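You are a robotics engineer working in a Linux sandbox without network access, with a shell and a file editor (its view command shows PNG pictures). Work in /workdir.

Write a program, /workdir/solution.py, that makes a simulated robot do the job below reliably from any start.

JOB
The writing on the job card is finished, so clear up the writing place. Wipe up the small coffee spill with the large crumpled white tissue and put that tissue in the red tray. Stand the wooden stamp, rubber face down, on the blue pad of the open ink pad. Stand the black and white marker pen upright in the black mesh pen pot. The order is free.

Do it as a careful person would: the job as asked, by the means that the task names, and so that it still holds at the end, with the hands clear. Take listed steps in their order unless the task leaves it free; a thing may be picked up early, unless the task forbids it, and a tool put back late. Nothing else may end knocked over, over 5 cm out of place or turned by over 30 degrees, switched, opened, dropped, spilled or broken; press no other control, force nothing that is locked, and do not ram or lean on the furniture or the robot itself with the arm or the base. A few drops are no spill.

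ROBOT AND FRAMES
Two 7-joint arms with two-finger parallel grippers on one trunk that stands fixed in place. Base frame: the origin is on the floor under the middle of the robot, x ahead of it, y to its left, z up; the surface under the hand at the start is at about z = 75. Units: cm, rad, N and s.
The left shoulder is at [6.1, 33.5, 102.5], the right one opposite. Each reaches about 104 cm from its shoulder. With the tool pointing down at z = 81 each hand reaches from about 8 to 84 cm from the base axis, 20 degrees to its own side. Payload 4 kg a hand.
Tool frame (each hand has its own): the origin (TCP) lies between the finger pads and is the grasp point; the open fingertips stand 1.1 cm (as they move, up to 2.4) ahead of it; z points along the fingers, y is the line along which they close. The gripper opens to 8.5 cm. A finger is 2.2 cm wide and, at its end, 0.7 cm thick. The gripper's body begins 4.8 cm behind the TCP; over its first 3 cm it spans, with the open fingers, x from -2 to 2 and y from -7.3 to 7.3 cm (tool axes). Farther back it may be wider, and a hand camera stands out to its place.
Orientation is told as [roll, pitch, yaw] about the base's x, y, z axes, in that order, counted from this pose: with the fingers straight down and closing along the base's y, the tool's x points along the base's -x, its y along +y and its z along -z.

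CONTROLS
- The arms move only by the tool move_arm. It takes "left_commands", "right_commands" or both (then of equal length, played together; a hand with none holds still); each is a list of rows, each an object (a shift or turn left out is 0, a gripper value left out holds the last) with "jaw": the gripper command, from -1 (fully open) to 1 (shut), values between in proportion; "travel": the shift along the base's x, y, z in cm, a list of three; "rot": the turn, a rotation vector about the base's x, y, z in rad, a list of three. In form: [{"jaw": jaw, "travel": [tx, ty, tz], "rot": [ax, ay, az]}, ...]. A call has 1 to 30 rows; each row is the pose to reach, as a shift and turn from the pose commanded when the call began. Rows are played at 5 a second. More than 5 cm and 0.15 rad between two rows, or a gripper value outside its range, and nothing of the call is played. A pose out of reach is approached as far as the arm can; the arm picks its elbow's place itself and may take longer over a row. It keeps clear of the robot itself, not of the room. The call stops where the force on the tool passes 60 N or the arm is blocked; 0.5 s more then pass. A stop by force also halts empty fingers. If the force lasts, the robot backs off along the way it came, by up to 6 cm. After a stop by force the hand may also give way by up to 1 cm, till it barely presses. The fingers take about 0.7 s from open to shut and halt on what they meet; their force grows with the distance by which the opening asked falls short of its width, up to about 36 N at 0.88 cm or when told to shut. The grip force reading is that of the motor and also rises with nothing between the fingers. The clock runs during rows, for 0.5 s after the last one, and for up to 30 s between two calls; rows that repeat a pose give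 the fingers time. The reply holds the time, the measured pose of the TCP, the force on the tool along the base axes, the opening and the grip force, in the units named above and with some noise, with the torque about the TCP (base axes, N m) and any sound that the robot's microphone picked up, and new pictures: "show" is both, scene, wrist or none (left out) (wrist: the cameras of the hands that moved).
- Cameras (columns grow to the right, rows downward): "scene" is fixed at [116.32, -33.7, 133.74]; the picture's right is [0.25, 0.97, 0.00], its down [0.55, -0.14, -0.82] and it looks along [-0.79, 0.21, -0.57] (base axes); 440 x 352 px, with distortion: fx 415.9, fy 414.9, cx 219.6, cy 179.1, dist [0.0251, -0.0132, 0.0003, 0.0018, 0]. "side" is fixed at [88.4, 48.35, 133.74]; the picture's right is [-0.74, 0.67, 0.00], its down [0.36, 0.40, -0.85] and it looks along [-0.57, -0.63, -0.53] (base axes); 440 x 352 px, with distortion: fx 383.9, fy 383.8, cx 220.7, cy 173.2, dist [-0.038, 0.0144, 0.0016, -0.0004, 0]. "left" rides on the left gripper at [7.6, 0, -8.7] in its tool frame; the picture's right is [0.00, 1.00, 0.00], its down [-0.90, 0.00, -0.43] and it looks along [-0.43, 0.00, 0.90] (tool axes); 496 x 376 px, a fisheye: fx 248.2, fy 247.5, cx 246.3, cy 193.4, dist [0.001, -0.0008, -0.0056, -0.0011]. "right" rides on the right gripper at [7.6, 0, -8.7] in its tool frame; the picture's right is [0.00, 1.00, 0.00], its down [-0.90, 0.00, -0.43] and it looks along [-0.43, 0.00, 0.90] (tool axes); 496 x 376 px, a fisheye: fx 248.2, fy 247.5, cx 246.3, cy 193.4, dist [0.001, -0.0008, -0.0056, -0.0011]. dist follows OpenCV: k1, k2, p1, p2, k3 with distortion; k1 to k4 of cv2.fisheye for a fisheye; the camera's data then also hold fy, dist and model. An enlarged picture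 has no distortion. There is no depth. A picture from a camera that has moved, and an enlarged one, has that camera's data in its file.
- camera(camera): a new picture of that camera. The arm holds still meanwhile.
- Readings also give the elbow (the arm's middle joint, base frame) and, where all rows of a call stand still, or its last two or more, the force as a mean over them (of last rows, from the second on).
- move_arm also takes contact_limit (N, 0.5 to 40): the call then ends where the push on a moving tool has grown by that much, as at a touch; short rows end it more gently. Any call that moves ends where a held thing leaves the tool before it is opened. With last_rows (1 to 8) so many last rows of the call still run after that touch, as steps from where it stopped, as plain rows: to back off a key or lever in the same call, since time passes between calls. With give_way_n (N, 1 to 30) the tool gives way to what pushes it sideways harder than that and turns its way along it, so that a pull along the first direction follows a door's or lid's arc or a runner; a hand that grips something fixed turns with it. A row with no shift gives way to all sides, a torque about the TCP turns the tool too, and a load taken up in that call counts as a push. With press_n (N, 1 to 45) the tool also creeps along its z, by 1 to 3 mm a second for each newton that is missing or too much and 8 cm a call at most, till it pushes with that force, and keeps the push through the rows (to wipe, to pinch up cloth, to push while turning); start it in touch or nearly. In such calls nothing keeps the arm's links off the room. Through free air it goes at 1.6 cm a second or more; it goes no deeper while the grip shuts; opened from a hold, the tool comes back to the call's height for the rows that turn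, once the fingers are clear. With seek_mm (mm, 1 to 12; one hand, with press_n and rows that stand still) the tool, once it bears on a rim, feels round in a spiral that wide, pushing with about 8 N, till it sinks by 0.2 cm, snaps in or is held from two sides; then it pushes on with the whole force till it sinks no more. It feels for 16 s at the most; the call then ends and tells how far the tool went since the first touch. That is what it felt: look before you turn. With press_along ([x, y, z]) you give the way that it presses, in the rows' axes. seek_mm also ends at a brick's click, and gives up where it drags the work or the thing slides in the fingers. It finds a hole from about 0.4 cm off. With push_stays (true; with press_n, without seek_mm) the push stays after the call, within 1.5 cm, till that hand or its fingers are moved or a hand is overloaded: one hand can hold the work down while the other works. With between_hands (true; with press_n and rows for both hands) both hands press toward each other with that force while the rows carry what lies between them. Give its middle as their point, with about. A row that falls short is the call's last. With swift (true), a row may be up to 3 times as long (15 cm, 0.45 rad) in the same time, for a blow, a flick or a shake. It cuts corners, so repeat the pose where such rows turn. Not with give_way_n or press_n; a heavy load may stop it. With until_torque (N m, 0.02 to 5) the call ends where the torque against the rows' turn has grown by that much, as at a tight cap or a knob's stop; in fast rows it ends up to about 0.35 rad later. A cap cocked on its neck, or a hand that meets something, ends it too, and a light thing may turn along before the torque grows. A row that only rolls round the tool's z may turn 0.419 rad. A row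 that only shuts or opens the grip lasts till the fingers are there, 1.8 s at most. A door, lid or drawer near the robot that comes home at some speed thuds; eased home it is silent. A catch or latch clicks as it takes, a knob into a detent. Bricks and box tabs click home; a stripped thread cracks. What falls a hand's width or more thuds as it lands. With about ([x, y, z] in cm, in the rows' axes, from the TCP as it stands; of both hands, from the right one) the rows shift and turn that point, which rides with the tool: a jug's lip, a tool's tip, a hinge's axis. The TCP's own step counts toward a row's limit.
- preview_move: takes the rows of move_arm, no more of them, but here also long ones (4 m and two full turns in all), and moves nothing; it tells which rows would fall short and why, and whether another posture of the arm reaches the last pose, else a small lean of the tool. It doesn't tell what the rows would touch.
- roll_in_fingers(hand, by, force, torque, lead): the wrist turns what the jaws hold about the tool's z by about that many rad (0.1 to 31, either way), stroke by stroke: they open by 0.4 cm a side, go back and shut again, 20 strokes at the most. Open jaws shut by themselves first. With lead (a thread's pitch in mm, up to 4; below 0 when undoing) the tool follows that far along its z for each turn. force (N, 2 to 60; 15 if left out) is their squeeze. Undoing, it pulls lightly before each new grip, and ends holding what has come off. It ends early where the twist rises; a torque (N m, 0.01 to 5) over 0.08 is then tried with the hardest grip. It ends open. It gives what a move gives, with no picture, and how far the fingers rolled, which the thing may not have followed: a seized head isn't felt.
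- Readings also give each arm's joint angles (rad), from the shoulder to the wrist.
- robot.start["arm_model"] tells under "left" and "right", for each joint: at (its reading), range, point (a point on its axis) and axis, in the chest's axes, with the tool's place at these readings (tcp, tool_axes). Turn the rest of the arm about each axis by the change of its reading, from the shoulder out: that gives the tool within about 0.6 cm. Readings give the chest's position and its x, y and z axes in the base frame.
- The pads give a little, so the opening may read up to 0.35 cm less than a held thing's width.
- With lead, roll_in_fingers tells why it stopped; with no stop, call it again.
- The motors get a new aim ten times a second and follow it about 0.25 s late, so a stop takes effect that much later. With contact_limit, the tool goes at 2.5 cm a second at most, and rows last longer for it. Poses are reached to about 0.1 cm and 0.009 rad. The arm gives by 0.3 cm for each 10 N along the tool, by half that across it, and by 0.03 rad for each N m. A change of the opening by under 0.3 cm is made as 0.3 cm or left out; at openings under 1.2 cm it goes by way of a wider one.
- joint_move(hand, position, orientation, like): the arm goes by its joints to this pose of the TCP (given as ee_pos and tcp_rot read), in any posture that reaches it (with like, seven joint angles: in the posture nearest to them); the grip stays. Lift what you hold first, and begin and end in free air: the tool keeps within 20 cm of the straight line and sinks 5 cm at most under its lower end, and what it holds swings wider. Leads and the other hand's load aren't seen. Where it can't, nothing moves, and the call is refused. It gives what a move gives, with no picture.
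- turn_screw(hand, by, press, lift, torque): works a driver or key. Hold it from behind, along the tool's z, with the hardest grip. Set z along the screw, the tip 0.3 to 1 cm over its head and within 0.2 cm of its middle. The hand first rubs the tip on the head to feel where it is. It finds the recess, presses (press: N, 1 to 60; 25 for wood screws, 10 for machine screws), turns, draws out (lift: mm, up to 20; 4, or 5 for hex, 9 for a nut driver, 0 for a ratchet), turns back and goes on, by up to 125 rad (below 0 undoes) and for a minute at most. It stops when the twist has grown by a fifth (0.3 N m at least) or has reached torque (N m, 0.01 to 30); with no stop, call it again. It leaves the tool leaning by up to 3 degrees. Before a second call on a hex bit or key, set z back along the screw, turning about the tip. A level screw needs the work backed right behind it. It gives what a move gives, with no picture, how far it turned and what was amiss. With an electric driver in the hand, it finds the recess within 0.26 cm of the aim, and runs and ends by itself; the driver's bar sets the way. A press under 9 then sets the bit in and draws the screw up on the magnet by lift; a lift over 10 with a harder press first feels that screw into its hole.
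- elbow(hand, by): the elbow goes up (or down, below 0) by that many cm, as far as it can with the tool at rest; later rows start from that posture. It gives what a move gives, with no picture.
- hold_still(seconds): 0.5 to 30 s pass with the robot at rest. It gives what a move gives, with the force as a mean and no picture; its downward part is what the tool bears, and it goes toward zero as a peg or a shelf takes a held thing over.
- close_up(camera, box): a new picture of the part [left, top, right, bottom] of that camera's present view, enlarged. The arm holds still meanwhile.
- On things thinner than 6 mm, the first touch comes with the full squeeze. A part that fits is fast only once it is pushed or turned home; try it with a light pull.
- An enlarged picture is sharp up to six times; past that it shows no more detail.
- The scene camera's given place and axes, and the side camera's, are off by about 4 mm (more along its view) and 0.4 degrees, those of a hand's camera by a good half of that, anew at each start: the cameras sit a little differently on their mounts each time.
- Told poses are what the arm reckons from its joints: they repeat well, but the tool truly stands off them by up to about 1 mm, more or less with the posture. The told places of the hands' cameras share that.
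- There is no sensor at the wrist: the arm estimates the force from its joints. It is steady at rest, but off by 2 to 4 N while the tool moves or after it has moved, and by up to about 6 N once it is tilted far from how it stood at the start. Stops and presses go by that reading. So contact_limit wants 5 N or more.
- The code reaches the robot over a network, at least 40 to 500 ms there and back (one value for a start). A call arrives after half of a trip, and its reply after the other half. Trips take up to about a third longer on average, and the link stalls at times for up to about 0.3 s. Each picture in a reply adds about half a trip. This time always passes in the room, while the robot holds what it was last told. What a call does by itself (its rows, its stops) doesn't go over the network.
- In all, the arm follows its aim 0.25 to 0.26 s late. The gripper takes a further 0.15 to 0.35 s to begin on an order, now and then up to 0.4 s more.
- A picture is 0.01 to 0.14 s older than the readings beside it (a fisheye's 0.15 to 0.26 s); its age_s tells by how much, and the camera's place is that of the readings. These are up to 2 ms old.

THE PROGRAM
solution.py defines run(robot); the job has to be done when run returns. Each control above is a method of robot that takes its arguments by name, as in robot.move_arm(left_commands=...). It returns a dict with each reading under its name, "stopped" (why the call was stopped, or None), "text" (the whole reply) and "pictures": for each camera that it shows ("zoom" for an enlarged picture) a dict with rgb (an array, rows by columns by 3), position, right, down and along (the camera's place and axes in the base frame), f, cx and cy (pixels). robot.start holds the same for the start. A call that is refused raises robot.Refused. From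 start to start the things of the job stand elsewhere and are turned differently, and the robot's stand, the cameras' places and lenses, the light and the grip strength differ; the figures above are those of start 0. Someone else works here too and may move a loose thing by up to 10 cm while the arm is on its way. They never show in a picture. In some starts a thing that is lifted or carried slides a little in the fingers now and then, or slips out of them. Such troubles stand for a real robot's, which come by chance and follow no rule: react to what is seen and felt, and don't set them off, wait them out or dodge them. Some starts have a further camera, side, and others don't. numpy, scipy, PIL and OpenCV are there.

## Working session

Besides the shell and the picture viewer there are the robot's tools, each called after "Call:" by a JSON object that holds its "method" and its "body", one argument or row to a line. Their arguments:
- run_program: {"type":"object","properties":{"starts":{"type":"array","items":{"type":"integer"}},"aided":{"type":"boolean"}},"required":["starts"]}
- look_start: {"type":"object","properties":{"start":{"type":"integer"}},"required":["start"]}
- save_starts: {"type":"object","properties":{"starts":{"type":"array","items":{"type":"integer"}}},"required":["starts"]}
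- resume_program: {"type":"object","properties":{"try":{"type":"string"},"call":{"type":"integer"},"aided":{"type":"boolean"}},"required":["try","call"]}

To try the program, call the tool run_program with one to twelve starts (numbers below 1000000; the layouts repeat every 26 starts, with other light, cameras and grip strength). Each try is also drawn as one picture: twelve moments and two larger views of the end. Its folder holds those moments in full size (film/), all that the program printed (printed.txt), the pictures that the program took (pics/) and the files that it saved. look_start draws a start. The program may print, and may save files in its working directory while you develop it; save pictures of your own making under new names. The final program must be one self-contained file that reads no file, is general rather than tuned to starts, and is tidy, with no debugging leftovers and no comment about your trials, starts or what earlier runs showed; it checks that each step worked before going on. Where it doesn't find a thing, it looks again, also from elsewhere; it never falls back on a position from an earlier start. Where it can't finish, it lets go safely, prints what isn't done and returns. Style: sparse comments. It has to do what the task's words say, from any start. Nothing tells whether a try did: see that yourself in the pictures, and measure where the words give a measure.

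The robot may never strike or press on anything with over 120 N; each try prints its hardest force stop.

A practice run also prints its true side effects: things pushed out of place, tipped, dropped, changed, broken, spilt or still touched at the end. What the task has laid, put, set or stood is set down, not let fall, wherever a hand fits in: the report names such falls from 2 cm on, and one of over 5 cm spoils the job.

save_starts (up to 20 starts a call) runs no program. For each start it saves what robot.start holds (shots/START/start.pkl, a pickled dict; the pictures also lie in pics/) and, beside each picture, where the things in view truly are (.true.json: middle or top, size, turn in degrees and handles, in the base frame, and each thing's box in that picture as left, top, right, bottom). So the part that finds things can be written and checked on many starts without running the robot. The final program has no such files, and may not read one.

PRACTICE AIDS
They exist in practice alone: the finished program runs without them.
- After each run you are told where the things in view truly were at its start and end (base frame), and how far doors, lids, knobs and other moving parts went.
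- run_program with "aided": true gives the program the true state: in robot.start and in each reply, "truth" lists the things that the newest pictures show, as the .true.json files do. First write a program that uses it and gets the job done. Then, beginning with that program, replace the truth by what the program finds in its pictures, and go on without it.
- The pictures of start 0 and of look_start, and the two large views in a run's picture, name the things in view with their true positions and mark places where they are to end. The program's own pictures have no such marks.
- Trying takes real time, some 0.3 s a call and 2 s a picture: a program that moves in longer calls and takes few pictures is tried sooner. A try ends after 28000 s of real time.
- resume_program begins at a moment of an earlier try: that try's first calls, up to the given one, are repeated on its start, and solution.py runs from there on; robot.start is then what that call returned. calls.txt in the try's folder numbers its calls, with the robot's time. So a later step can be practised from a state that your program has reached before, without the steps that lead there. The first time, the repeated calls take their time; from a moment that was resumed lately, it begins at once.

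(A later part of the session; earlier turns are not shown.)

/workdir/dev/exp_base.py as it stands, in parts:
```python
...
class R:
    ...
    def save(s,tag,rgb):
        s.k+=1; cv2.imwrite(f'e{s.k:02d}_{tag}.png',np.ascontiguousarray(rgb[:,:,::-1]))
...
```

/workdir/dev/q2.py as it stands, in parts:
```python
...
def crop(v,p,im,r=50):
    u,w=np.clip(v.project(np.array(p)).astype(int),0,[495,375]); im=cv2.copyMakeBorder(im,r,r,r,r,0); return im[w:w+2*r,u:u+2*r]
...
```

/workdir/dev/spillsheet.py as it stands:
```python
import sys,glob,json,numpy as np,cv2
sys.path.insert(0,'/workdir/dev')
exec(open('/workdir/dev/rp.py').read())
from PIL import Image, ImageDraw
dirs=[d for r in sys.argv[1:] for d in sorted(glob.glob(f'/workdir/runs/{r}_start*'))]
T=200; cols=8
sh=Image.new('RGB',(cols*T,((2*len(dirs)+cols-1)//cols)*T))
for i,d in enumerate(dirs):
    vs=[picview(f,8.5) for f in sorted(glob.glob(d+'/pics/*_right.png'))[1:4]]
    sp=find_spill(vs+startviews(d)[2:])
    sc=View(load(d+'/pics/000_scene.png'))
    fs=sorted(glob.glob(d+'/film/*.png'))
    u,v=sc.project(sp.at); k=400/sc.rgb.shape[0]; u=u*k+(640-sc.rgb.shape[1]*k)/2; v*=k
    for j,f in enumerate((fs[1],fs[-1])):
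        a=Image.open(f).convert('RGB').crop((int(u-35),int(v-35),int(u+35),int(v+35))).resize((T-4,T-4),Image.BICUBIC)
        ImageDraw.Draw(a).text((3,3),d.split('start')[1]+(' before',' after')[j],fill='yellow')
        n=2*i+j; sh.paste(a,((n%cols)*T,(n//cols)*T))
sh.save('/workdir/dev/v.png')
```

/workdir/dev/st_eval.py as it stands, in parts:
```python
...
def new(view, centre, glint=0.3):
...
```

Call:
{"method": "run_program", "body": {
  "starts": [236,237,238,239,240,241,242,243,244,245,246,247]
}}

```text
start 236: the program ran to its end; ended at 246 s after 87 calls; force stops 0; side effects: none; picture: runs/052_start236/film.png
truly, at the start (base frame, cm): large crumpled tissue middle [50.1, 3.1, 76.3], its own corners [[55.7, 2.7, 77.1], [52.2, 1.9, 75.4], [45.2, 4.5, 75.0], [44.9, 4.6, 77.1]], 29% lying open; reject tray top [48.3, -42.0, 75.4], turned -4.0 degrees; rubber stamp middle [32.4, 0.8, 78.9], turned -62.0 degrees; ink pad top [30.1, -19.5, 76.4], turned -47.0 degrees; marker pen middle [40.0, 11.0, 75.9], turned 90.0 degrees; pen pot top [53.2, -22.4, 75.4], turned 2.0 degrees; packing carton right flap middle [57.3, -56.4, 86.3], turned to 5.0 degrees (shut -90.0, open 60.0); white tub lid middle [70.0, -35.0, 82.9], turned 90.0 degrees; red reject tray middle [48.3, -42.0, 76.4], turned -4.0 degrees; white parts tub middle [70.0, -35.0, 79.0], turned 90.0 degrees; pen pot middle [53.2, -22.4, 79.9], turned 2.0 degrees; flask cup middle [69.0, 25.0, 98.2], turned 90.0 degrees; job card middle [40.0, 11.0, 75.0], turned -94.0 degrees; mug middle [64.0, 11.0, 79.7], turned -130.0 degrees; vacuum flask middle [69.0, 25.0, 87.6], turned 90.0 degrees; packing carton front flap middle [68.7, -69.4, 86.7], turned to 6.0 degrees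 (shut -90.0, open 60.0)
truly, at the end (base frame, cm): large crumpled tissue middle [48.4, -42.2, 75.6], its own corners [[50.0, -41.9, 76.0], [49.2, -41.0, 75.4], [47.4, -40.8, 75.4], [45.4, -44.3, 76.0]], 15% lying open; reject tray top [48.3, -41.6, 75.4], turned -6.0 degrees; rubber stamp middle [29.9, -19.4, 80.3], turned -48.0 degrees; ink pad top [30.1, -19.5, 76.4], turned -47.0 degrees; marker pen middle [52.8, -23.9, 82.1], turned -91.0 degrees; pen pot top [52.8, -22.8, 75.4], turned 2.0 degrees; pen pot middle [52.8, -22.8, 79.9], turned 2.0 degrees; red reject tray middle [48.3, -41.6, 76.4], turned -6.0 degrees; packing carton right flap middle [57.3, -56.4, 86.3], turned to 5.0 degrees (shut -90.0, open 60.0); white tub lid middle [70.0, -35.0, 82.9], turned 90.0 degrees; white parts tub middle [70.0, -35.0, 79.0], turned 90.0 degrees; ink pad middle [32.7, -17.0, 75.8], turned -47.0 degrees; packing carton back flap middle [47.5, -70.5, 86.8], turned to 4.0 degrees (shut -90.0, open 60.0); clear clip base middle [54.0, 55.1, 75.6], turned 78.0 degrees; clear clip base middle [54.2, 46.0, 75.6], turned -3.0 degrees; clear clip base middle [55.9, 53.5, 75.7], turned -86.0 degrees
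truly, parts that move: packing carton right flap turns from -90 (shut) to 60 (open) degrees: 5 at the start, 5 to 5 on the way, 5 at the end; packing carton front flap turns from -90 (shut) to 60 (open) degrees: 6 at the start, 6 to 6 on the way, 6 at the end; packing carton back flap turns from -90 (shut) to 60 (open) degrees: 4 at the start, 4 to 4 on the way, 4 at the end
The writing place is cleared.

start 237: the program ran to its end; ended at 210 s after 79 calls; force stops 0; side effects: none; picture: runs/052_start237/film.png
truly, at the start (base frame, cm): large crumpled tissue middle [60.1, 3.1, 76.3], its own corners [[65.7, 2.7, 77.1], [62.2, 1.9, 75.4], [55.2, 4.5, 75.0], [54.9, 4.5, 77.1]], 29% lying open; reject tray top [59.7, -41.5, 75.4], turned 77.0 degrees; rubber stamp middle [38.2, -8.0, 78.9], turned -43.0 degrees; ink pad top [36.2, -25.0, 76.4], turned -88.0 degrees; marker pen middle [50.0, 11.0, 75.9], turned 90.0 degrees; pen pot top [43.2, -44.5, 75.4], turned -154.0 degrees; pen pot middle [43.2, -44.5, 79.9], turned -154.0 degrees; red reject tray middle [59.7, -41.5, 76.4], turned 77.0 degrees; packing carton right flap middle [67.3, -56.4, 86.3], turned to 5.0 degrees (shut -90.0, open 60.0); ink pad middle [39.8, -24.9, 75.8], turned -88.0 degrees; job card middle [50.0, 11.0, 75.0], turned -94.0 degrees; white tub lid middle [80.0, -35.0, 82.9], turned 90.0 degrees; packing carton back flap middle [57.5, -70.6, 86.8], turned to 4.0 degrees (shut -90.0, open 60.0); white parts tub middle [80.0, -35.0, 79.0], turned 90.0 degrees
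truly, at the end (base frame, cm): large crumpled tissue middle [59.1, -41.2, 76.0], its own corners [[59.6, -43.4, 75.4], [59.7, -41.8, 75.4], [59.8, -39.4, 75.5], [56.7, -39.2, 77.1]], 12% lying open; reject tray top [59.7, -41.5, 75.4], turned 77.0 degrees; rubber stamp middle [36.2, -24.9, 80.3], turned -90.0 degrees; ink pad top [36.2, -25.0, 76.4], turned -88.0 degrees; marker pen middle [43.2, -45.3, 82.1], turned -93.0 degrees; pen pot top [43.2, -44.5, 75.4], turned -154.0 degrees; pen pot middle [43.2, -44.5, 79.9], turned -154.0 degrees; ink pad middle [39.8, -24.9, 75.8], turned -88.0 degrees; packing carton back flap middle [57.5, -70.6, 86.8], turned to 4.0 degrees (shut -90.0, open 60.0); red reject tray middle [59.7, -41.5, 76.4], turned 77.0 degrees; packing carton right flap middle [67.3, -56.4, 86.3], turned to 5.0 degrees (shut -90.0, open 60.0); clear clip base middle [64.0, 55.1, 75.6], turned 78.0 degrees
truly, parts that move: packing carton right flap turns from -90 (shut) to 60 (open) degrees: 5 at the start, 5 to 5 on the way, 5 at the end; packing carton back flap turns from -90 (shut) to 60 (open) degrees: 4 at the start, 4 to 4 on the way, 4 at the end; packing carton front flap turns from -90 (shut) to 60 (open) degrees: 6 at the start, 6 to 6 on the way, 6 at the end; packing carton left flap turns from -90 (shut) to 60 (open) degrees: 7 at the start, 7 to 7 on the way, 7 at the end
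The writing place is cleared.

start 238: the program ran to its end; ended at 203 s after 77 calls; force stops 0; side effects: none; picture: runs/052_start238/film.png
truly, at the start (base frame, cm): large crumpled tissue middle [55.1, 8.1, 76.3], its own corners [[60.7, 7.7, 77.1], [57.2, 6.9, 75.4], [50.2, 9.5, 75.0], [49.9, 9.6, 77.1]], 29% lying open; reject tray top [58.4, -28.5, 75.4], turned 94.0 degrees; rubber stamp middle [30.0, 4.3, 78.9], turned -87.0 degrees; ink pad top [44.8, -14.3, 76.4], turned 88.0 degrees; marker pen middle [45.0, 16.0, 75.9], turned 90.0 degrees; pen pot top [45.7, -27.2, 75.4], turned 103.0 degrees; pen pot middle [45.7, -27.2, 79.9], turned 103.0 degrees; red reject tray middle [58.4, -28.5, 76.4], turned 94.0 degrees; ink pad middle [41.2, -14.2, 75.8], turned 88.0 degrees; white tub lid middle [75.0, -30.0, 82.9], turned 90.0 degrees; job card middle [45.0, 16.0, 75.0], turned -94.0 degrees; packing carton right flap middle [62.3, -51.3, 86.3], turned to 5.0 degrees (shut -90.0, open 60.0); white parts tub middle [75.0, -30.0, 79.0], turned 90.0 degrees; flask cup middle [74.0, 30.0, 98.2], turned 90.0 degrees; mug middle [69.0, 16.0, 79.7], turned -130.0 degrees; vacuum flask middle [74.0, 30.0, 87.6], turned 90.0 degrees
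truly, at the end (base frame, cm): large crumpled tissue middle [57.4, -29.3, 75.8], its own corners [[59.3, -29.5, 75.5], [58.2, -29.2, 75.5], [57.0, -27.9, 75.4], [54.8, -28.6, 78.1]], 14% lying open; reject tray top [58.4, -28.5, 75.4], turned 94.0 degrees; rubber stamp middle [44.6, -14.2, 80.3], turned -95.0 degrees; ink pad top [44.8, -14.3, 76.4], turned 88.0 degrees; marker pen middle [45.6, -27.7, 82.1], turned -125.0 degrees; pen pot top [45.7, -27.2, 75.4], turned 103.0 degrees; white tub lid middle [75.0, -30.0, 82.9], turned 90.0 degrees; red reject tray middle [58.4, -28.5, 76.4], turned 94.0 degrees; pen pot middle [45.7, -27.2, 79.9], turned 103.0 degrees; white parts tub middle [75.0, -30.0, 79.0], turned 90.0 degrees; ink pad middle [41.2, -14.2, 75.8], turned 88.0 degrees; packing carton right flap middle [62.3, -51.3, 86.3], turned to 5.0 degrees (shut -90.0, open 60.0); clear clip base middle [59.2, 51.0, 75.6], turned -3.0 degrees; clear clip base middle [59.0, 60.1, 75.6], turned 78.0 degrees; clear clip base middle [59.6, 48.1, 75.7], turned 179.0 degrees; clear clip base middle [61.1, 55.1, 75.7], turned -21.0 degrees
truly, parts that move: packing carton right flap turns from -90 (shut) to 60 (open) degrees: 5 at the start, 5 to 5 on the way, 5 at the end; packing carton back flap turns from -90 (shut) to 60 (open) degrees: 4 at the start, 4 to 4 on the way, 4 at the end; packing carton front flap turns from -90 (shut) to 60 (open) degrees: 6 at the start, 6 to 6 on the way, 6 at the end
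The writing place is cleared.

start 239: the program ran to its end; ended at 209 s after 81 calls; force stops 0; side effects: none; picture: runs/052_start239/film.png
truly, at the start (base frame, cm): large crumpled tissue middle [50.1, 8.1, 76.3], its own corners [[55.7, 7.7, 77.1], [52.2, 6.9, 75.4], [45.2, 9.5, 75.0], [44.9, 9.6, 77.1]], 29% lying open; reject tray top [52.6, -24.1, 75.4], turned -81.0 degrees; rubber stamp middle [25.1, 15.2, 78.9], turned 27.0 degrees; ink pad top [37.6, -12.7, 76.4], turned 75.0 degrees; marker pen middle [40.0, 16.0, 75.9], turned 90.0 degrees; pen pot top [54.0, -39.5, 75.4], turned -9.0 degrees; pen pot middle [54.0, -39.5, 79.9], turned -9.0 degrees; flask cup middle [69.0, 30.0, 98.2], turned 90.0 degrees; packing carton right flap middle [57.3, -51.4, 86.3], turned to 5.0 degrees (shut -90.0, open 60.0); red reject tray middle [52.6, -24.1, 76.4], turned -81.0 degrees; job card middle [40.0, 16.0, 75.0], turned -94.0 degrees; white tub lid middle [70.0, -30.0, 82.9], turned 90.0 degrees; mug middle [64.0, 16.0, 79.7], turned -130.0 degrees; vacuum flask middle [69.0, 30.0, 87.6], turned 90.0 degrees; ink pad middle [34.1, -11.8, 75.8], turned 75.0 degrees; white parts tub middle [70.0, -30.0, 79.0], turned 90.0 degrees
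truly, at the end (base frame, cm): large crumpled tissue middle [50.7, -25.5, 75.8], its own corners [[51.0, -26.9, 75.4], [51.3, -25.9, 75.4], [51.4, -24.8, 75.7], [51.6, -25.6, 75.8]], 6% lying open; reject tray top [52.7, -24.0, 75.4], turned -79.0 degrees; rubber stamp middle [37.5, -12.7, 80.3], turned 75.0 degrees; ink pad top [37.6, -12.7, 76.4], turned 75.0 degrees; marker pen middle [54.3, -40.4, 82.1], turned -95.0 degrees; pen pot top [54.0, -39.5, 75.4], turned -9.0 degrees; packing carton right flap middle [57.3, -51.4, 86.3], turned to 5.0 degrees (shut -90.0, open 60.0); packing carton back flap middle [47.5, -65.5, 86.8], turned to 4.0 degrees (shut -90.0, open 60.0); pen pot middle [54.0, -39.5, 79.9], turned -9.0 degrees; packing carton middle [58.0, -65.0, 78.1], turned 93.0 degrees; packing carton front flap middle [68.7, -64.4, 86.7], turned to 6.0 degrees (shut -90.0, open 60.0); red reject tray middle [52.7, -24.0, 76.4], turned -79.0 degrees; white tub lid middle [70.0, -30.0, 82.9], turned 90.0 degrees; white parts tub middle [70.0, -30.0, 79.0], turned 90.0 degrees; packing carton left flap middle [58.8, -78.8, 86.3], turned to 7.0 degrees (shut -90.0, open 60.0); clear clip base middle [54.2, 51.0, 75.6], turned -3.0 degrees
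truly, parts that move: packing carton right flap turns from -90 (shut) to 60 (open) degrees: 5 at the start, 5 to 5 on the way, 5 at the end; packing carton back flap turns from -90 (shut) to 60 (open) degrees: 4 at the start, 4 to 4 on the way, 4 at the end; packing carton front flap turns from -90 (shut) to 60 (open) degrees: 6 at the start, 6 to 6 on the way, 6 at the end; packing carton left flap turns from -90 (shut) to 60 (open) degrees: 7 at the start, 7 to 7 on the way, 7 at the end
The writing place is cleared.

start 240: the program ran to its end; ended at 207 s after 78 calls; force stops 0; side effects: none; picture: runs/052_start240/film.png
truly, at the start (base frame, cm): large crumpled tissue middle [50.1, 3.1, 76.3], its own corners [[55.7, 2.7, 77.1], [52.2, 1.9, 75.4], [45.2, 4.5, 75.0], [44.9, 4.6, 77.1]], 29% lying open; reject tray top [54.1, -36.7, 75.4], turned 31.0 degrees; rubber stamp middle [28.1, -7.3, 78.9], turned 114.0 degrees; ink pad top [41.0, -14.5, 76.4], turned -36.0 degrees; marker pen middle [40.0, 11.0, 75.9], turned 90.0 degrees; pen pot top [27.8, -44.5, 75.4], turned -18.0 degrees; packing carton right flap middle [57.3, -56.4, 86.3], turned to 5.0 degrees (shut -90.0, open 60.0); job card middle [40.0, 11.0, 75.0], turned -94.0 degrees; mug middle [64.0, 11.0, 79.7], turned -130.0 degrees; packing carton back flap middle [47.5, -70.5, 86.8], turned to 4.0 degrees (shut -90.0, open 60.0); ink pad middle [43.1, -11.6, 75.8], turned -36.0 degrees; flask cup middle [69.0, 25.0, 98.2], turned 90.0 degrees; red reject tray middle [54.1, -36.7, 76.4], turned 31.0 degrees; pen pot middle [27.8, -44.5, 79.9], turned -18.0 degrees; white tub lid middle [70.0, -35.0, 82.9], turned 90.0 degrees; vacuum flask middle [69.0, 25.0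, 87.6], turned 90.0 degrees
truly, at the end (base frame, cm): large crumpled tissue middle [54.7, -37.3, 75.7], its own corners [[55.7, -35.1, 75.7], [54.7, -36.6, 75.4], [52.8, -37.4, 75.4], [54.0, -40.9, 77.2]], 18% lying open; reject tray top [54.1, -36.7, 75.4], turned 31.0 degrees; rubber stamp middle [41.1, -14.6, 80.3], turned 143.0 degrees; ink pad top [41.0, -14.5, 76.4], turned -36.0 degrees; marker pen middle [27.7, -45.1, 82.1], turned -124.0 degrees; pen pot top [27.8, -44.5, 75.4], turned -18.0 degrees; pen pot middle [27.8, -44.5, 79.9], turned -18.0 degrees; packing carton back flap middle [47.5, -70.5, 86.8], turned to 4.0 degrees (shut -90.0, open 60.0); clear clip base middle [54.0, 55.1, 75.6], turned 78.0 degrees; packing carton right flap middle [57.3, -56.4, 86.3], turned to 5.0 degrees (shut -90.0, open 60.0); clear clip base middle [54.2, 46.0, 75.6], turned -3.0 degrees; clear clip base middle [55.9, 53.5, 75.7], turned -86.0 degrees; clear clip base middle [56.1, 50.1, 75.7], turned -21.0 degrees; clear clip base middle [54.6, 43.1, 75.7], turned 179.0 degrees; clear clip base middle [56.5, 47.5, 75.7], turned 175.0 degrees; clear clip base middle [58.1, 55.1, 75.6], turned 143.0 degrees
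truly, parts that move: packing carton right flap turns from -90 (shut) to 60 (open) degrees: 5 at the start, 5 to 5 on the way, 5 at the end; packing carton back flap turns from -90 (shut) to 60 (open) degrees: 4 at the start, 4 to 4 on the way, 4 at the end; packing carton front flap turns from -90 (shut) to 60 (open) degrees: 6 at the start, 6 to 6 on the way, 6 at the end; packing carton left flap turns from -90 (shut) to 60 (open) degrees: 7 at the start, 7 to 7 on the way, 7 at the end
The writing place is cleared.

start 241: the program ran to its end; ended at 226 s after 79 calls; force stops 0; side effects: none; picture: runs/052_start241/film.png
truly, at the start (base frame, cm): large crumpled tissue middle [60.1, -1.8, 76.3], its own corners [[65.7, -2.3, 77.1], [62.2, -3.1, 75.4], [55.2, -0.5, 75.0], [54.9, -0.4, 77.1]], 29% lying open; reject tray top [64.1, -34.2, 75.4], turned -179.0 degrees; rubber stamp middle [44.5, -11.3, 78.9], turned 175.0 degrees; ink pad top [46.4, -20.0, 76.4], turned -90.0 degrees; marker pen middle [50.0, 6.0, 75.9], turned 90.0 degrees; pen pot top [65.3, -48.9, 75.4], turned -163.0 degrees; flask cup middle [79.0, 20.0, 98.2], turned 90.0 degrees; job card middle [50.0, 6.0, 75.0], turned -94.0 degrees; ink pad middle [50.0, -20.0, 75.8], turned -90.0 degrees; red reject tray middle [64.1, -34.2, 76.4], turned -179.0 degrees; pen pot middle [65.3, -48.9, 79.9], turned -163.0 degrees; mug middle [74.0, 6.0, 79.7], turned -130.0 degrees; vacuum flask middle [79.0, 20.0, 87.6], turned 90.0 degrees; packing carton right flap middle [67.3, -61.3, 86.3], turned to 5.0 degrees (shut -90.0, open 60.0); white tub lid middle [80.0, -40.0, 82.9], turned 90.0 degrees; white parts tub middle [80.0, -40.0, 79.0], turned 90.0 degrees
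truly, at the end (base frame, cm): large crumpled tissue middle [63.8, -33.2, 75.9], its own corners [[65.4, -34.0, 75.4], [64.0, -34.2, 75.4], [61.8, -34.0, 75.4], [61.0, -31.4, 75.5]], 15% lying open; reject tray top [64.1, -34.2, 75.4], turned -179.0 degrees; rubber stamp middle [46.4, -20.2, 80.3], turned 92.0 degrees; ink pad top [46.4, -20.0, 76.4], turned -90.0 degrees; marker pen middle [65.4, -49.2, 82.1], turned -94.0 degrees; pen pot top [65.3, -48.9, 75.4], turned -163.0 degrees; white tub lid middle [80.0, -40.0, 82.9], turned 90.0 degrees; red reject tray middle [64.1, -34.2, 76.4], turned -179.0 degrees; pen pot middle [65.3, -48.9, 79.9], turned -163.0 degrees; white parts tub middle [80.0, -40.0, 79.0], turned 90.0 degrees; packing carton right flap middle [67.3, -61.3, 86.3], turned to 5.0 degrees (shut -90.0, open 60.0); ink pad middle [50.0, -20.0, 75.8], turned -90.0 degrees; packing carton back flap middle [57.5, -75.5, 86.8], turned to 4.0 degrees (shut -90.0, open 60.0); packing carton front flap middle [78.7, -74.4, 86.7], turned to 6.0 degrees (shut -90.0, open 60.0); clear clip base middle [64.0, 50.1, 75.6], turned 78.0 degrees; wiping cloth middle [91.8, -9.8, 75.1], its own corners [[104.3, -19.6, 75.1], [101.8, 2.1, 75.1], [80.0, -0.4, 75.1], [82.5, -22.0, 75.1]], 100% lying open
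truly, parts that move: packing carton right flap turns from -90 (shut) to 60 (open) degrees: 5 at the start, 5 to 5 on the way, 5 at the end; packing carton back flap turns from -90 (shut) to 60 (open) degrees: 4 at the start, 4 to 4 on the way, 4 at the end; packing carton front flap turns from -90 (shut) to 60 (open) degrees: 6 at the start, 6 to 6 on the way, 6 at the end; packing carton left flap turns from -90 (shut) to 60 (open) degrees: 7 at the start, 7 to 7 on the way, 7 at the end
The writing place is cleared.

start 242: the program ran to its end; ended at 193 s after 76 calls; force stops 0; side effects: none; picture: runs/052_start242/film.png
truly, at the start (base frame, cm): large crumpled tissue middle [55.1, 8.1, 76.3], its own corners [[60.7, 7.7, 77.1], [57.2, 6.9, 75.4], [50.2, 9.5, 75.0], [49.9, 9.5, 77.1]], 29% lying open; reject tray top [40.7, -19.1, 75.4], turned -146.0 degrees; rubber stamp middle [32.9, 21.0, 78.9], turned -146.0 degrees; ink pad top [37.2, 0.4, 76.4], turned 176.0 degrees; marker pen middle [45.0, 16.0, 75.9], turned 90.0 degrees; pen pot top [34.8, -34.4, 75.4], turned -152.0 degrees; flask cup middle [74.0, 30.0, 98.2], turned 90.0 degrees; job card middle [45.0, 16.0, 75.0], turned -94.0 degrees; mug middle [69.0, 16.0, 79.7], turned -130.0 degrees; vacuum flask middle [74.0, 30.0, 87.6], turned 90.0 degrees; red reject tray middle [40.7, -19.1, 76.4], turned -146.0 degrees; pen pot middle [34.8, -34.4, 79.9], turned -152.0 degrees; ink pad middle [37.0, -3.2, 75.8], turned 176.0 degrees; clear clip base middle [59.6, 48.1, 75.7], turned 179.0 degrees; clear clip base middle [62.6, 49.2, 75.7], turned -53.0 degrees; clear clip base middle [59.2, 50.9, 75.6], turned -3.0 degrees
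truly, at the end (base frame, cm): large crumpled tissue middle [40.8, -19.1, 75.8], its own corners [[41.5, -16.9, 75.5], [40.5, -18.2, 75.4], [39.8, -18.7, 75.4], [39.7, -22.7, 76.3]], 15% lying open; reject tray top [40.7, -19.1, 75.4], turned -146.0 degrees; rubber stamp middle [37.9, 0.6, 80.3], turned -177.0 degrees; ink pad top [37.2, 0.4, 76.4], turned 176.0 degrees; marker pen middle [34.7, -35.2, 82.1], turned -95.0 degrees; pen pot top [34.8, -34.4, 75.4], turned -152.0 degrees; pen pot middle [34.8, -34.4, 79.9], turned -152.0 degrees; red reject tray middle [40.7, -19.1, 76.4], turned -146.0 degrees; packing carton back flap middle [52.5, -65.6, 86.8], turned to 4.0 degrees (shut -90.0, open 60.0); packing carton right flap middle [62.3, -51.4, 86.3], turned to 5.0 degrees (shut -90.0, open 60.0); clear clip base middle [59.2, 50.9, 75.6], turned -3.0 degrees; clear clip base middle [59.0, 60.1, 75.6], turned 78.0 degrees; clear clip base middle [59.6, 48.1, 75.7], turned 179.0 degrees; clear clip base middle [61.1, 55.1, 75.7], turned -21.0 degrees; clear clip base middle [61.5, 52.5, 75.7], turned 175.0 degrees; clear clip base middle [60.9, 58.4, 75.7], turned -86.0 degrees
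truly, parts that move: packing carton right flap turns from -90 (shut) to 60 (open) degrees: 5 at the start, 5 to 5 on the way, 5 at the end; packing carton back flap turns from -90 (shut) to 60 (open) degrees: 4 at the start, 4 to 4 on the way, 4 at the end; packing carton front flap turns from -90 (shut) to 60 (open) degrees: 6 at the start, 6 to 6 on the way, 6 at the end
The writing place is cleared.

start 243: the program ran to its end; ended at 215 s after 78 calls; force stops 0; side effects: none; picture: runs/052_start243/film.png
truly, at the start (base frame, cm): large crumpled tissue middle [60.1, 3.2, 76.3], its own corners [[65.7, 2.7, 77.1], [62.2, 1.9, 75.4], [55.2, 4.5, 75.0], [54.9, 4.6, 77.1]], 29% lying open; reject tray top [78.9, -21.9, 75.4], turned 179.0 degrees; rubber stamp middle [63.1, 12.5, 78.9], turned 119.0 degrees; ink pad top [40.8, -11.7, 76.4], turned -17.0 degrees; marker pen middle [50.0, 11.0, 75.9], turned 90.0 degrees; pen pot top [50.2, -44.2, 75.4], turned -84.0 degrees; pen pot middle [50.2, -44.2, 79.9], turned -84.0 degrees; job card middle [50.0, 11.0, 75.0], turned -94.0 degrees; packing carton right flap middle [67.3, -56.3, 86.3], turned to 5.0 degrees (shut -90.0, open 60.0); white tub lid middle [80.0, -35.0, 82.9], turned 90.0 degrees; ink pad middle [41.9, -8.3, 75.8], turned -17.0 degrees; white parts tub middle [80.0, -35.0, 79.0], turned 90.0 degrees; red reject tray middle [78.9, -21.9, 76.4], turned 179.0 degrees; flask cup middle [79.0, 25.0, 98.2], turned 90.0 degrees; mug middle [74.0, 11.0, 79.7], turned -130.0 degrees; packing carton back flap middle [57.5, -70.5, 86.8], turned to 4.0 degrees (shut -90.0, open 60.0)
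truly, at the end (base frame, cm): large crumpled tissue middle [78.6, -22.1, 76.1], its own corners [[80.3, -22.0, 75.4], [79.2, -22.2, 75.4], [77.9, -22.4, 75.4], [75.6, -22.9, 78.1]], 9% lying open; reject tray top [78.9, -21.9, 75.4], turned 179.0 degrees; rubber stamp middle [41.3, -11.5, 80.3], turned 168.0 degrees; ink pad top [40.8, -11.7, 76.4], turned -17.0 degrees; marker pen middle [50.4, -45.1, 82.1], turned -96.0 degrees; pen pot top [50.2, -44.2, 75.4], turned -84.0 degrees; pen pot middle [50.2, -44.2, 79.9], turned -84.0 degrees; packing carton right flap middle [67.3, -56.3, 86.3], turned to 5.0 degrees (shut -90.0, open 60.0); packing carton back flap middle [57.5, -70.5, 86.8], turned to 4.0 degrees (shut -90.0, open 60.0); white tub lid middle [80.0, -35.0, 82.9], turned 90.0 degrees; ink pad middle [41.9, -8.3, 75.8], turned -17.0 degrees; packing carton middle [68.0, -70.0, 78.1], turned 93.0 degrees; clear clip base middle [64.0, 55.1, 75.6], turned 78.0 degrees; white parts tub middle [80.0, -35.0, 79.0], turned 90.0 degrees; clear clip base middle [64.2, 46.0, 75.6], turned -3.0 degrees
truly, parts that move: packing carton right flap turns from -90 (shut) to 60 (open) degrees: 5 at the start, 5 to 5 on the way, 5 at the end; packing carton back flap turns from -90 (shut) to 60 (open) degrees: 4 at the start, 4 to 4 on the way, 4 at the end; packing carton front flap turns from -90 (shut) to 60 (open) degrees: 6 at the start, 6 to 6 on the way, 6 at the end; packing carton left flap turns from -90 (shut) to 60 (open) degrees: 7 at the start, 7 to 7 on the way, 7 at the end
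The writing place is cleared.

start 244: the program ran to its end; ended at 214 s after 79 calls; force stops 0; side effects: none; picture: runs/052_start244/film.png
truly, at the start (base frame, cm): large crumpled tissue middle [55.1, 3.1, 76.3], its own corners [[60.7, 2.7, 77.1], [57.2, 1.9, 75.4], [50.2, 4.5, 75.0], [49.9, 4.6, 77.1]], 29% lying open; reject tray top [55.1, -34.5, 75.4], turned -101.0 degrees; rubber stamp middle [32.5, -25.1, 78.9], turned 126.0 degrees; ink pad top [41.2, -8.3, 76.4], turned -119.0 degrees; marker pen middle [45.0, 11.0, 75.9], turned 90.0 degrees; pen pot top [43.4, -52.5, 75.4], turned 19.0 degrees; pen pot middle [43.4, -52.5, 79.9], turned 19.0 degrees; ink pad middle [44.4, -10.1, 75.8], turned -119.0 degrees; packing carton right flap middle [62.3, -56.3, 86.3], turned to 5.0 degrees (shut -90.0, open 60.0); job card middle [45.0, 11.0, 75.0], turned -94.0 degrees; red reject tray middle [55.1, -34.5, 76.4], turned -101.0 degrees; packing carton back flap middle [52.5, -70.5, 86.8], turned to 4.0 degrees (shut -90.0, open 60.0); white tub lid middle [75.0, -35.0, 82.9], turned 90.0 degrees; mug middle [69.0, 11.0, 79.7], turned -130.0 degrees; white parts tub middle [75.0, -35.0, 79.0], turned 90.0 degrees; flask cup middle [74.0, 25.0, 98.2], turned 90.0 degrees
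truly, at the end (base frame, cm): large crumpled tissue middle [54.5, -34.9, 76.0], its own corners [[55.1, -33.0, 75.4], [54.5, -34.4, 75.4], [55.3, -36.5, 75.4], [53.6, -38.1, 75.8]], 13% lying open; reject tray top [55.1, -34.5, 75.4], turned -101.0 degrees; rubber stamp middle [41.2, -8.3, 80.3], turned 60.0 degrees; ink pad top [41.2, -8.3, 76.4], turned -119.0 degrees; marker pen middle [43.5, -53.4, 82.1], turned -93.0 degrees; pen pot top [43.4, -52.5, 75.4], turned 19.0 degrees; pen pot middle [43.4, -52.5, 79.9], turned 19.0 degrees; packing carton back flap middle [52.5, -70.5, 86.8], turned to 4.0 degrees (shut -90.0, open 60.0); packing carton right flap middle [62.3, -56.3, 86.3], turned to 5.0 degrees (shut -90.0, open 60.0); red reject tray middle [55.1, -34.5, 76.4], turned -101.0 degrees; clear clip base middle [59.0, 55.1, 75.6], turned 78.0 degrees; clear clip base middle [59.2, 46.0, 75.6], turned -3.0 degrees; clear clip base middle [60.9, 53.5, 75.7], turned -86.0 degrees; clear clip base middle [61.1, 50.1, 75.7], turned -21.0 degrees; clear clip base middle [59.6, 43.1, 75.7], turned 179.0 degrees; clear clip base middle [61.5, 47.5, 75.7], turned 175.0 degrees
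truly, parts that move: packing carton right flap turns from -90 (shut) to 60 (open) degrees: 5 at the start, 5 to 5 on the way, 5 at the end; packing carton back flap turns from -90 (shut) to 60 (open) degrees: 4 at the start, 4 to 4 on the way, 4 at the end; packing carton front flap turns from -90 (shut) to 60 (open) degrees: 6 at the start, 6 to 6 on the way, 6 at the end; packing carton left flap turns from -90 (shut) to 60 (open) degrees: 7 at the start, 7 to 7 on the way, 7 at the end
The writing place is cleared.

start 245: the program ran to its end; ended at 217 s after 78 calls; force stops 0; side effects: none; picture: runs/052_start245/film.png
truly, at the start (base frame, cm): large crumpled tissue middle [55.1, 3.1, 76.3], its own corners [[60.7, 2.7, 77.1], [57.2, 1.9, 75.4], [50.2, 4.5, 75.0], [49.9, 4.6, 77.1]], 29% lying open; reject tray top [54.4, -48.1, 75.4], turned 106.0 degrees; rubber stamp middle [31.9, -15.1, 78.9], turned 94.0 degrees; ink pad top [48.4, -17.8, 76.4], turned 86.0 degrees; marker pen middle [45.0, 11.0, 75.9], turned 90.0 degrees; pen pot top [38.0, -39.1, 75.4], turned 130.0 degrees; packing carton right flap middle [62.3, -56.3, 86.3], turned to 5.0 degrees (shut -90.0, open 60.0); pen pot middle [38.0, -39.1, 79.9], turned 130.0 degrees; red reject tray middle [54.4, -48.1, 76.4], turned 106.0 degrees; packing carton back flap middle [52.5, -70.5, 86.8], turned to 4.0 degrees (shut -90.0, open 60.0); job card middle [45.0, 11.0, 75.0], turned -94.0 degrees; white tub lid middle [75.0, -35.0, 82.9], turned 90.0 degrees; ink pad middle [44.8, -17.6, 75.8], turned 86.0 degrees; white parts tub middle [75.0, -35.0, 79.0], turned 90.0 degrees; packing carton front flap middle [73.7, -69.4, 86.7], turned to 6.0 degrees (shut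 -90.0, open 60.0); packing carton middle [63.0, -70.0, 78.1], turned 93.0 degrees
truly, at the end (base frame, cm): large crumpled tissue middle [54.8, -48.0, 75.7], its own corners [[53.1, -47.6, 75.9], [54.8, -48.0, 75.4], [55.0, -48.9, 75.5], [58.4, -48.9, 76.9]], 15% lying open; reject tray top [54.4, -48.1, 75.4], turned 106.0 degrees; rubber stamp middle [48.4, -17.8, 80.3], turned 85.0 degrees; ink pad top [48.4, -17.8, 76.4], turned 86.0 degrees; marker pen middle [38.1, -39.6, 82.1], turned -94.0 degrees; pen pot top [38.0, -39.1, 75.4], turned 130.0 degrees; pen pot middle [38.0, -39.1, 79.9], turned 130.0 degrees; ink pad middle [44.8, -17.6, 75.8], turned 86.0 degrees; red reject tray middle [54.4, -48.1, 76.4], turned 106.0 degrees; white tub lid middle [75.0, -35.0, 82.9], turned 90.0 degrees; packing carton right flap middle [62.3, -56.3, 86.3], turned to 5.0 degrees (shut -90.0, open 60.0); white parts tub middle [75.0, -35.0, 79.0], turned 90.0 degrees; clear clip base middle [59.0, 55.1, 75.6], turned 78.0 degrees; clear clip base middle [59.2, 46.0, 75.6], turned -3.0 degrees; clear clip base middle [60.9, 53.5, 75.7], turned -86.0 degrees; clear clip base middle [61.1, 50.1, 75.7], turned -21.0 degrees
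truly, parts that move: packing carton right flap turns from -90 (shut) to 60 (open) degrees: 5 at the start, 5 to 5 on the way, 5 at the end; packing carton back flap turns from -90 (shut) to 60 (open) degrees: 4 at the start, 4 to 4 on the way, 4 at the end; packing carton front flap turns from -90 (shut) to 60 (open) degrees: 6 at the start, 6 to 6 on the way, 6 at the end; packing carton left flap turns from -90 (shut) to 60 (open) degrees: 7 at the start, 7 to 7 on the way, 7 at the end
The writing place is cleared.

start 246: the program ran to its end; ended at 218 s after 81 calls; force stops 0; side effects: none; picture: runs/052_start246/film.png
truly, at the start (base frame, cm): large crumpled tissue middle [60.1, 3.2, 76.3], its own corners [[65.7, 2.7, 77.1], [62.2, 1.9, 75.4], [55.2, 4.5, 75.0], [54.9, 4.6, 77.1]], 29% lying open; reject tray top [66.8, -26.8, 75.4], turned 21.0 degrees; rubber stamp middle [58.5, -8.4, 78.9], turned 10.0 degrees; ink pad top [42.5, -15.2, 76.4], turned 96.0 degrees; marker pen middle [50.0, 11.0, 75.9], turned 90.0 degrees; pen pot top [55.7, -42.5, 75.4], turned 0.0 degrees; pen pot middle [55.7, -42.5, 79.9], turned 0.0 degrees; packing carton right flap middle [67.3, -56.3, 86.3], turned to 5.0 degrees (shut -90.0, open 60.0); red reject tray middle [66.8, -26.8, 76.4], turned 21.0 degrees; job card middle [50.0, 11.0, 75.0], turned -94.0 degrees; white tub lid middle [80.0, -35.0, 82.9], turned 90.0 degrees; ink pad middle [38.9, -15.6, 75.8], turned 96.0 degrees; white parts tub middle [80.0, -35.0, 79.0], turned 90.0 degrees; packing carton back flap middle [57.5, -70.5, 86.8], turned to 4.0 degrees (shut -90.0, open 60.0); flask cup middle [79.0, 25.0, 98.2], turned 90.0 degrees; mug middle [74.0, 11.0, 79.7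], turned -130.0 degrees
truly, at the end (base frame, cm): large crumpled tissue middle [66.6, -29.2, 75.9], its own corners [[67.6, -29.1, 75.5], [65.8, -28.5, 75.4], [66.3, -29.1, 75.5], [67.1, -30.7, 78.4]], 6% lying open; reject tray top [67.0, -27.1, 75.4], turned 23.0 degrees; rubber stamp middle [42.4, -15.3, 80.3], turned -84.0 degrees; ink pad top [42.5, -15.2, 76.4], turned 96.0 degrees; marker pen middle [55.9, -43.2, 82.1], turned -94.0 degrees; pen pot top [55.7, -42.5, 75.4], turned 0.0 degrees; pen pot middle [55.7, -42.5, 79.9], turned 0.0 degrees; red reject tray middle [67.0, -27.1, 76.4], turned 23.0 degrees; ink pad middle [38.9, -15.6, 75.8], turned 96.0 degrees; white tub lid middle [80.0, -35.0, 82.9], turned 90.0 degrees; packing carton right flap middle [67.3, -56.3, 86.3], turned to 5.0 degrees (shut -90.0, open 60.0); white parts tub middle [80.0, -35.0, 79.0], turned 90.0 degrees; packing carton back flap middle [57.5, -70.5, 86.8], turned to 4.0 degrees (shut -90.0, open 60.0); clear clip base middle [64.0, 55.1, 75.6], turned 78.0 degrees; clear clip base middle [64.2, 46.0, 75.6], turned -3.0 degrees
truly, parts that move: packing carton right flap turns from -90 (shut) to 60 (open) degrees: 5 at the start, 5 to 5 on the way, 5 at the end; packing carton back flap turns from -90 (shut) to 60 (open) degrees: 4 at the start, 4 to 4 on the way, 4 at the end; packing carton front flap turns from -90 (shut) to 60 (open) degrees: 6 at the start, 6 to 6 on the way, 6 at the end; packing carton left flap turns from -90 (shut) to 60 (open) degrees: 7 at the start, 7 to 7 on the way, 7 at the end
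The writing place is cleared.

start 247: the program ran to its end; ended at 200 s after 77 calls; force stops 0; side effects: none; picture: runs/052_start247/film.png
truly, at the start (base frame, cm): large crumpled tissue middle [60.1, 8.2, 76.3], its own corners [[65.7, 7.7, 77.1], [62.2, 6.9, 75.4], [55.2, 9.5, 75.0], [54.9, 9.6, 77.1]], 29% lying open; reject tray top [59.5, -29.7, 75.4], turned -6.0 degrees; rubber stamp middle [39.8, 8.9, 78.9], turned -88.0 degrees; ink pad top [50.0, -12.9, 76.4], turned 67.0 degrees; marker pen middle [50.0, 16.0, 75.9], turned 90.0 degrees; pen pot top [63.9, -41.0, 75.4], turned 173.0 degrees; job card middle [50.0, 16.0, 75.0], turned -94.0 degrees; flask cup middle [79.0, 30.0, 98.2], turned 90.0 degrees; red reject tray middle [59.5, -29.7, 76.4], turned -6.0 degrees; mug middle [74.0, 16.0, 79.7], turned -130.0 degrees; pen pot middle [63.9, -41.0, 79.9], turned 173.0 degrees; ink pad middle [46.7, -11.5, 75.8], turned 67.0 degrees; vacuum flask middle [79.0, 30.0, 87.6], turned 90.0 degrees; packing carton right flap middle [67.3, -51.3, 86.3], turned to 5.0 degrees (shut -90.0, open 60.0); white tub lid middle [80.0, -30.0, 82.9], turned 90.0 degrees; packing carton back flap middle [57.5, -65.5, 86.8], turned to 4.0 degrees (shut -90.0, open 60.0)
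truly, at the end (base frame, cm): large crumpled tissue middle [59.0, -29.0, 76.0], its own corners [[60.7, -29.1, 75.4], [59.6, -30.7, 75.7], [58.5, -30.4, 75.4], [56.2, -26.8, 76.1]], 13% lying open; reject tray top [59.5, -29.7, 75.4], turned -6.0 degrees; rubber stamp middle [50.0, -12.7, 80.3], turned -115.0 degrees; ink pad top [50.1, -12.9, 76.4], turned 67.0 degrees; marker pen middle [64.0, -41.6, 82.1], turned -93.0 degrees; pen pot top [63.9, -41.0, 75.4], turned 173.0 degrees; white tub lid middle [80.0, -30.0, 82.9], turned 90.0 degrees; pen pot middle [63.9, -41.0, 79.9], turned 173.0 degrees; red reject tray middle [59.5, -29.7, 76.4], turned -6.0 degrees; packing carton right flap middle [67.3, -51.3, 86.3], turned to 5.0 degrees (shut -90.0, open 60.0); white parts tub middle [80.0, -30.0, 79.0], turned 90.0 degrees; ink pad middle [46.7, -11.5, 75.8], turned 67.0 degrees; packing carton back flap middle [57.5, -65.5, 86.8], turned to 4.0 degrees (shut -90.0, open 60.0); packing carton front flap middle [78.7, -64.4, 86.7], turned to 6.0 degrees (shut -90.0, open 60.0); packing carton middle [68.0, -65.0, 78.1], turned 93.0 degrees; clear clip base middle [64.2, 51.0, 75.6], turned -3.0 degrees
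truly, parts that move: packing carton right flap turns from -90 (shut) to 60 (open) degrees: 5 at the start, 5 to 5 on the way, 5 at the end; packing carton back flap turns from -90 (shut) to 60 (open) degrees: 4 at the start, 4 to 4 on the way, 4 at the end; packing carton front flap turns from -90 (shut) to 60 (open) degrees: 6 at the start, 6 to 6 on the way, 6 at the end; packing carton left flap turns from -90 (shut) to 60 (open) degrees: 7 at the start, 7 to 7 on the way, 7 at the end
The writing place is cleared.
```

```bash
cd /workdir/dev && python3 spillsheet.py 052; cat > /tmp/cs3.py <<'E'
import glob
from PIL import Image, ImageDraw
ds=sorted(glob.glob('/workdir/runs/052_start*'))
w,h=500,400
sh=Image.new('RGB',(4*w,3*h))
for i,d in enumerate(ds):
    a=Image.open(sorted(glob.glob(d+'/film/*.png'))[-1]).convert('RGB').crop((70,0,570,400))
    ImageDraw.Draw(a).text((3,3),d[-3:],fill='yellow'); sh.paste(a,((i%4)*w,(i//4)*h))
sh.save('/workdir/dev/vend.png')
E
python3 /tmp/cs3.py; md5sum /workdir/solution.py; grep -n "open(\|pickle\|truth\|\.save(" /workdir/solution.py
```

```text
f2a86c1dbe16881237263190bdaeaf5b  /workdir/solution.py
```

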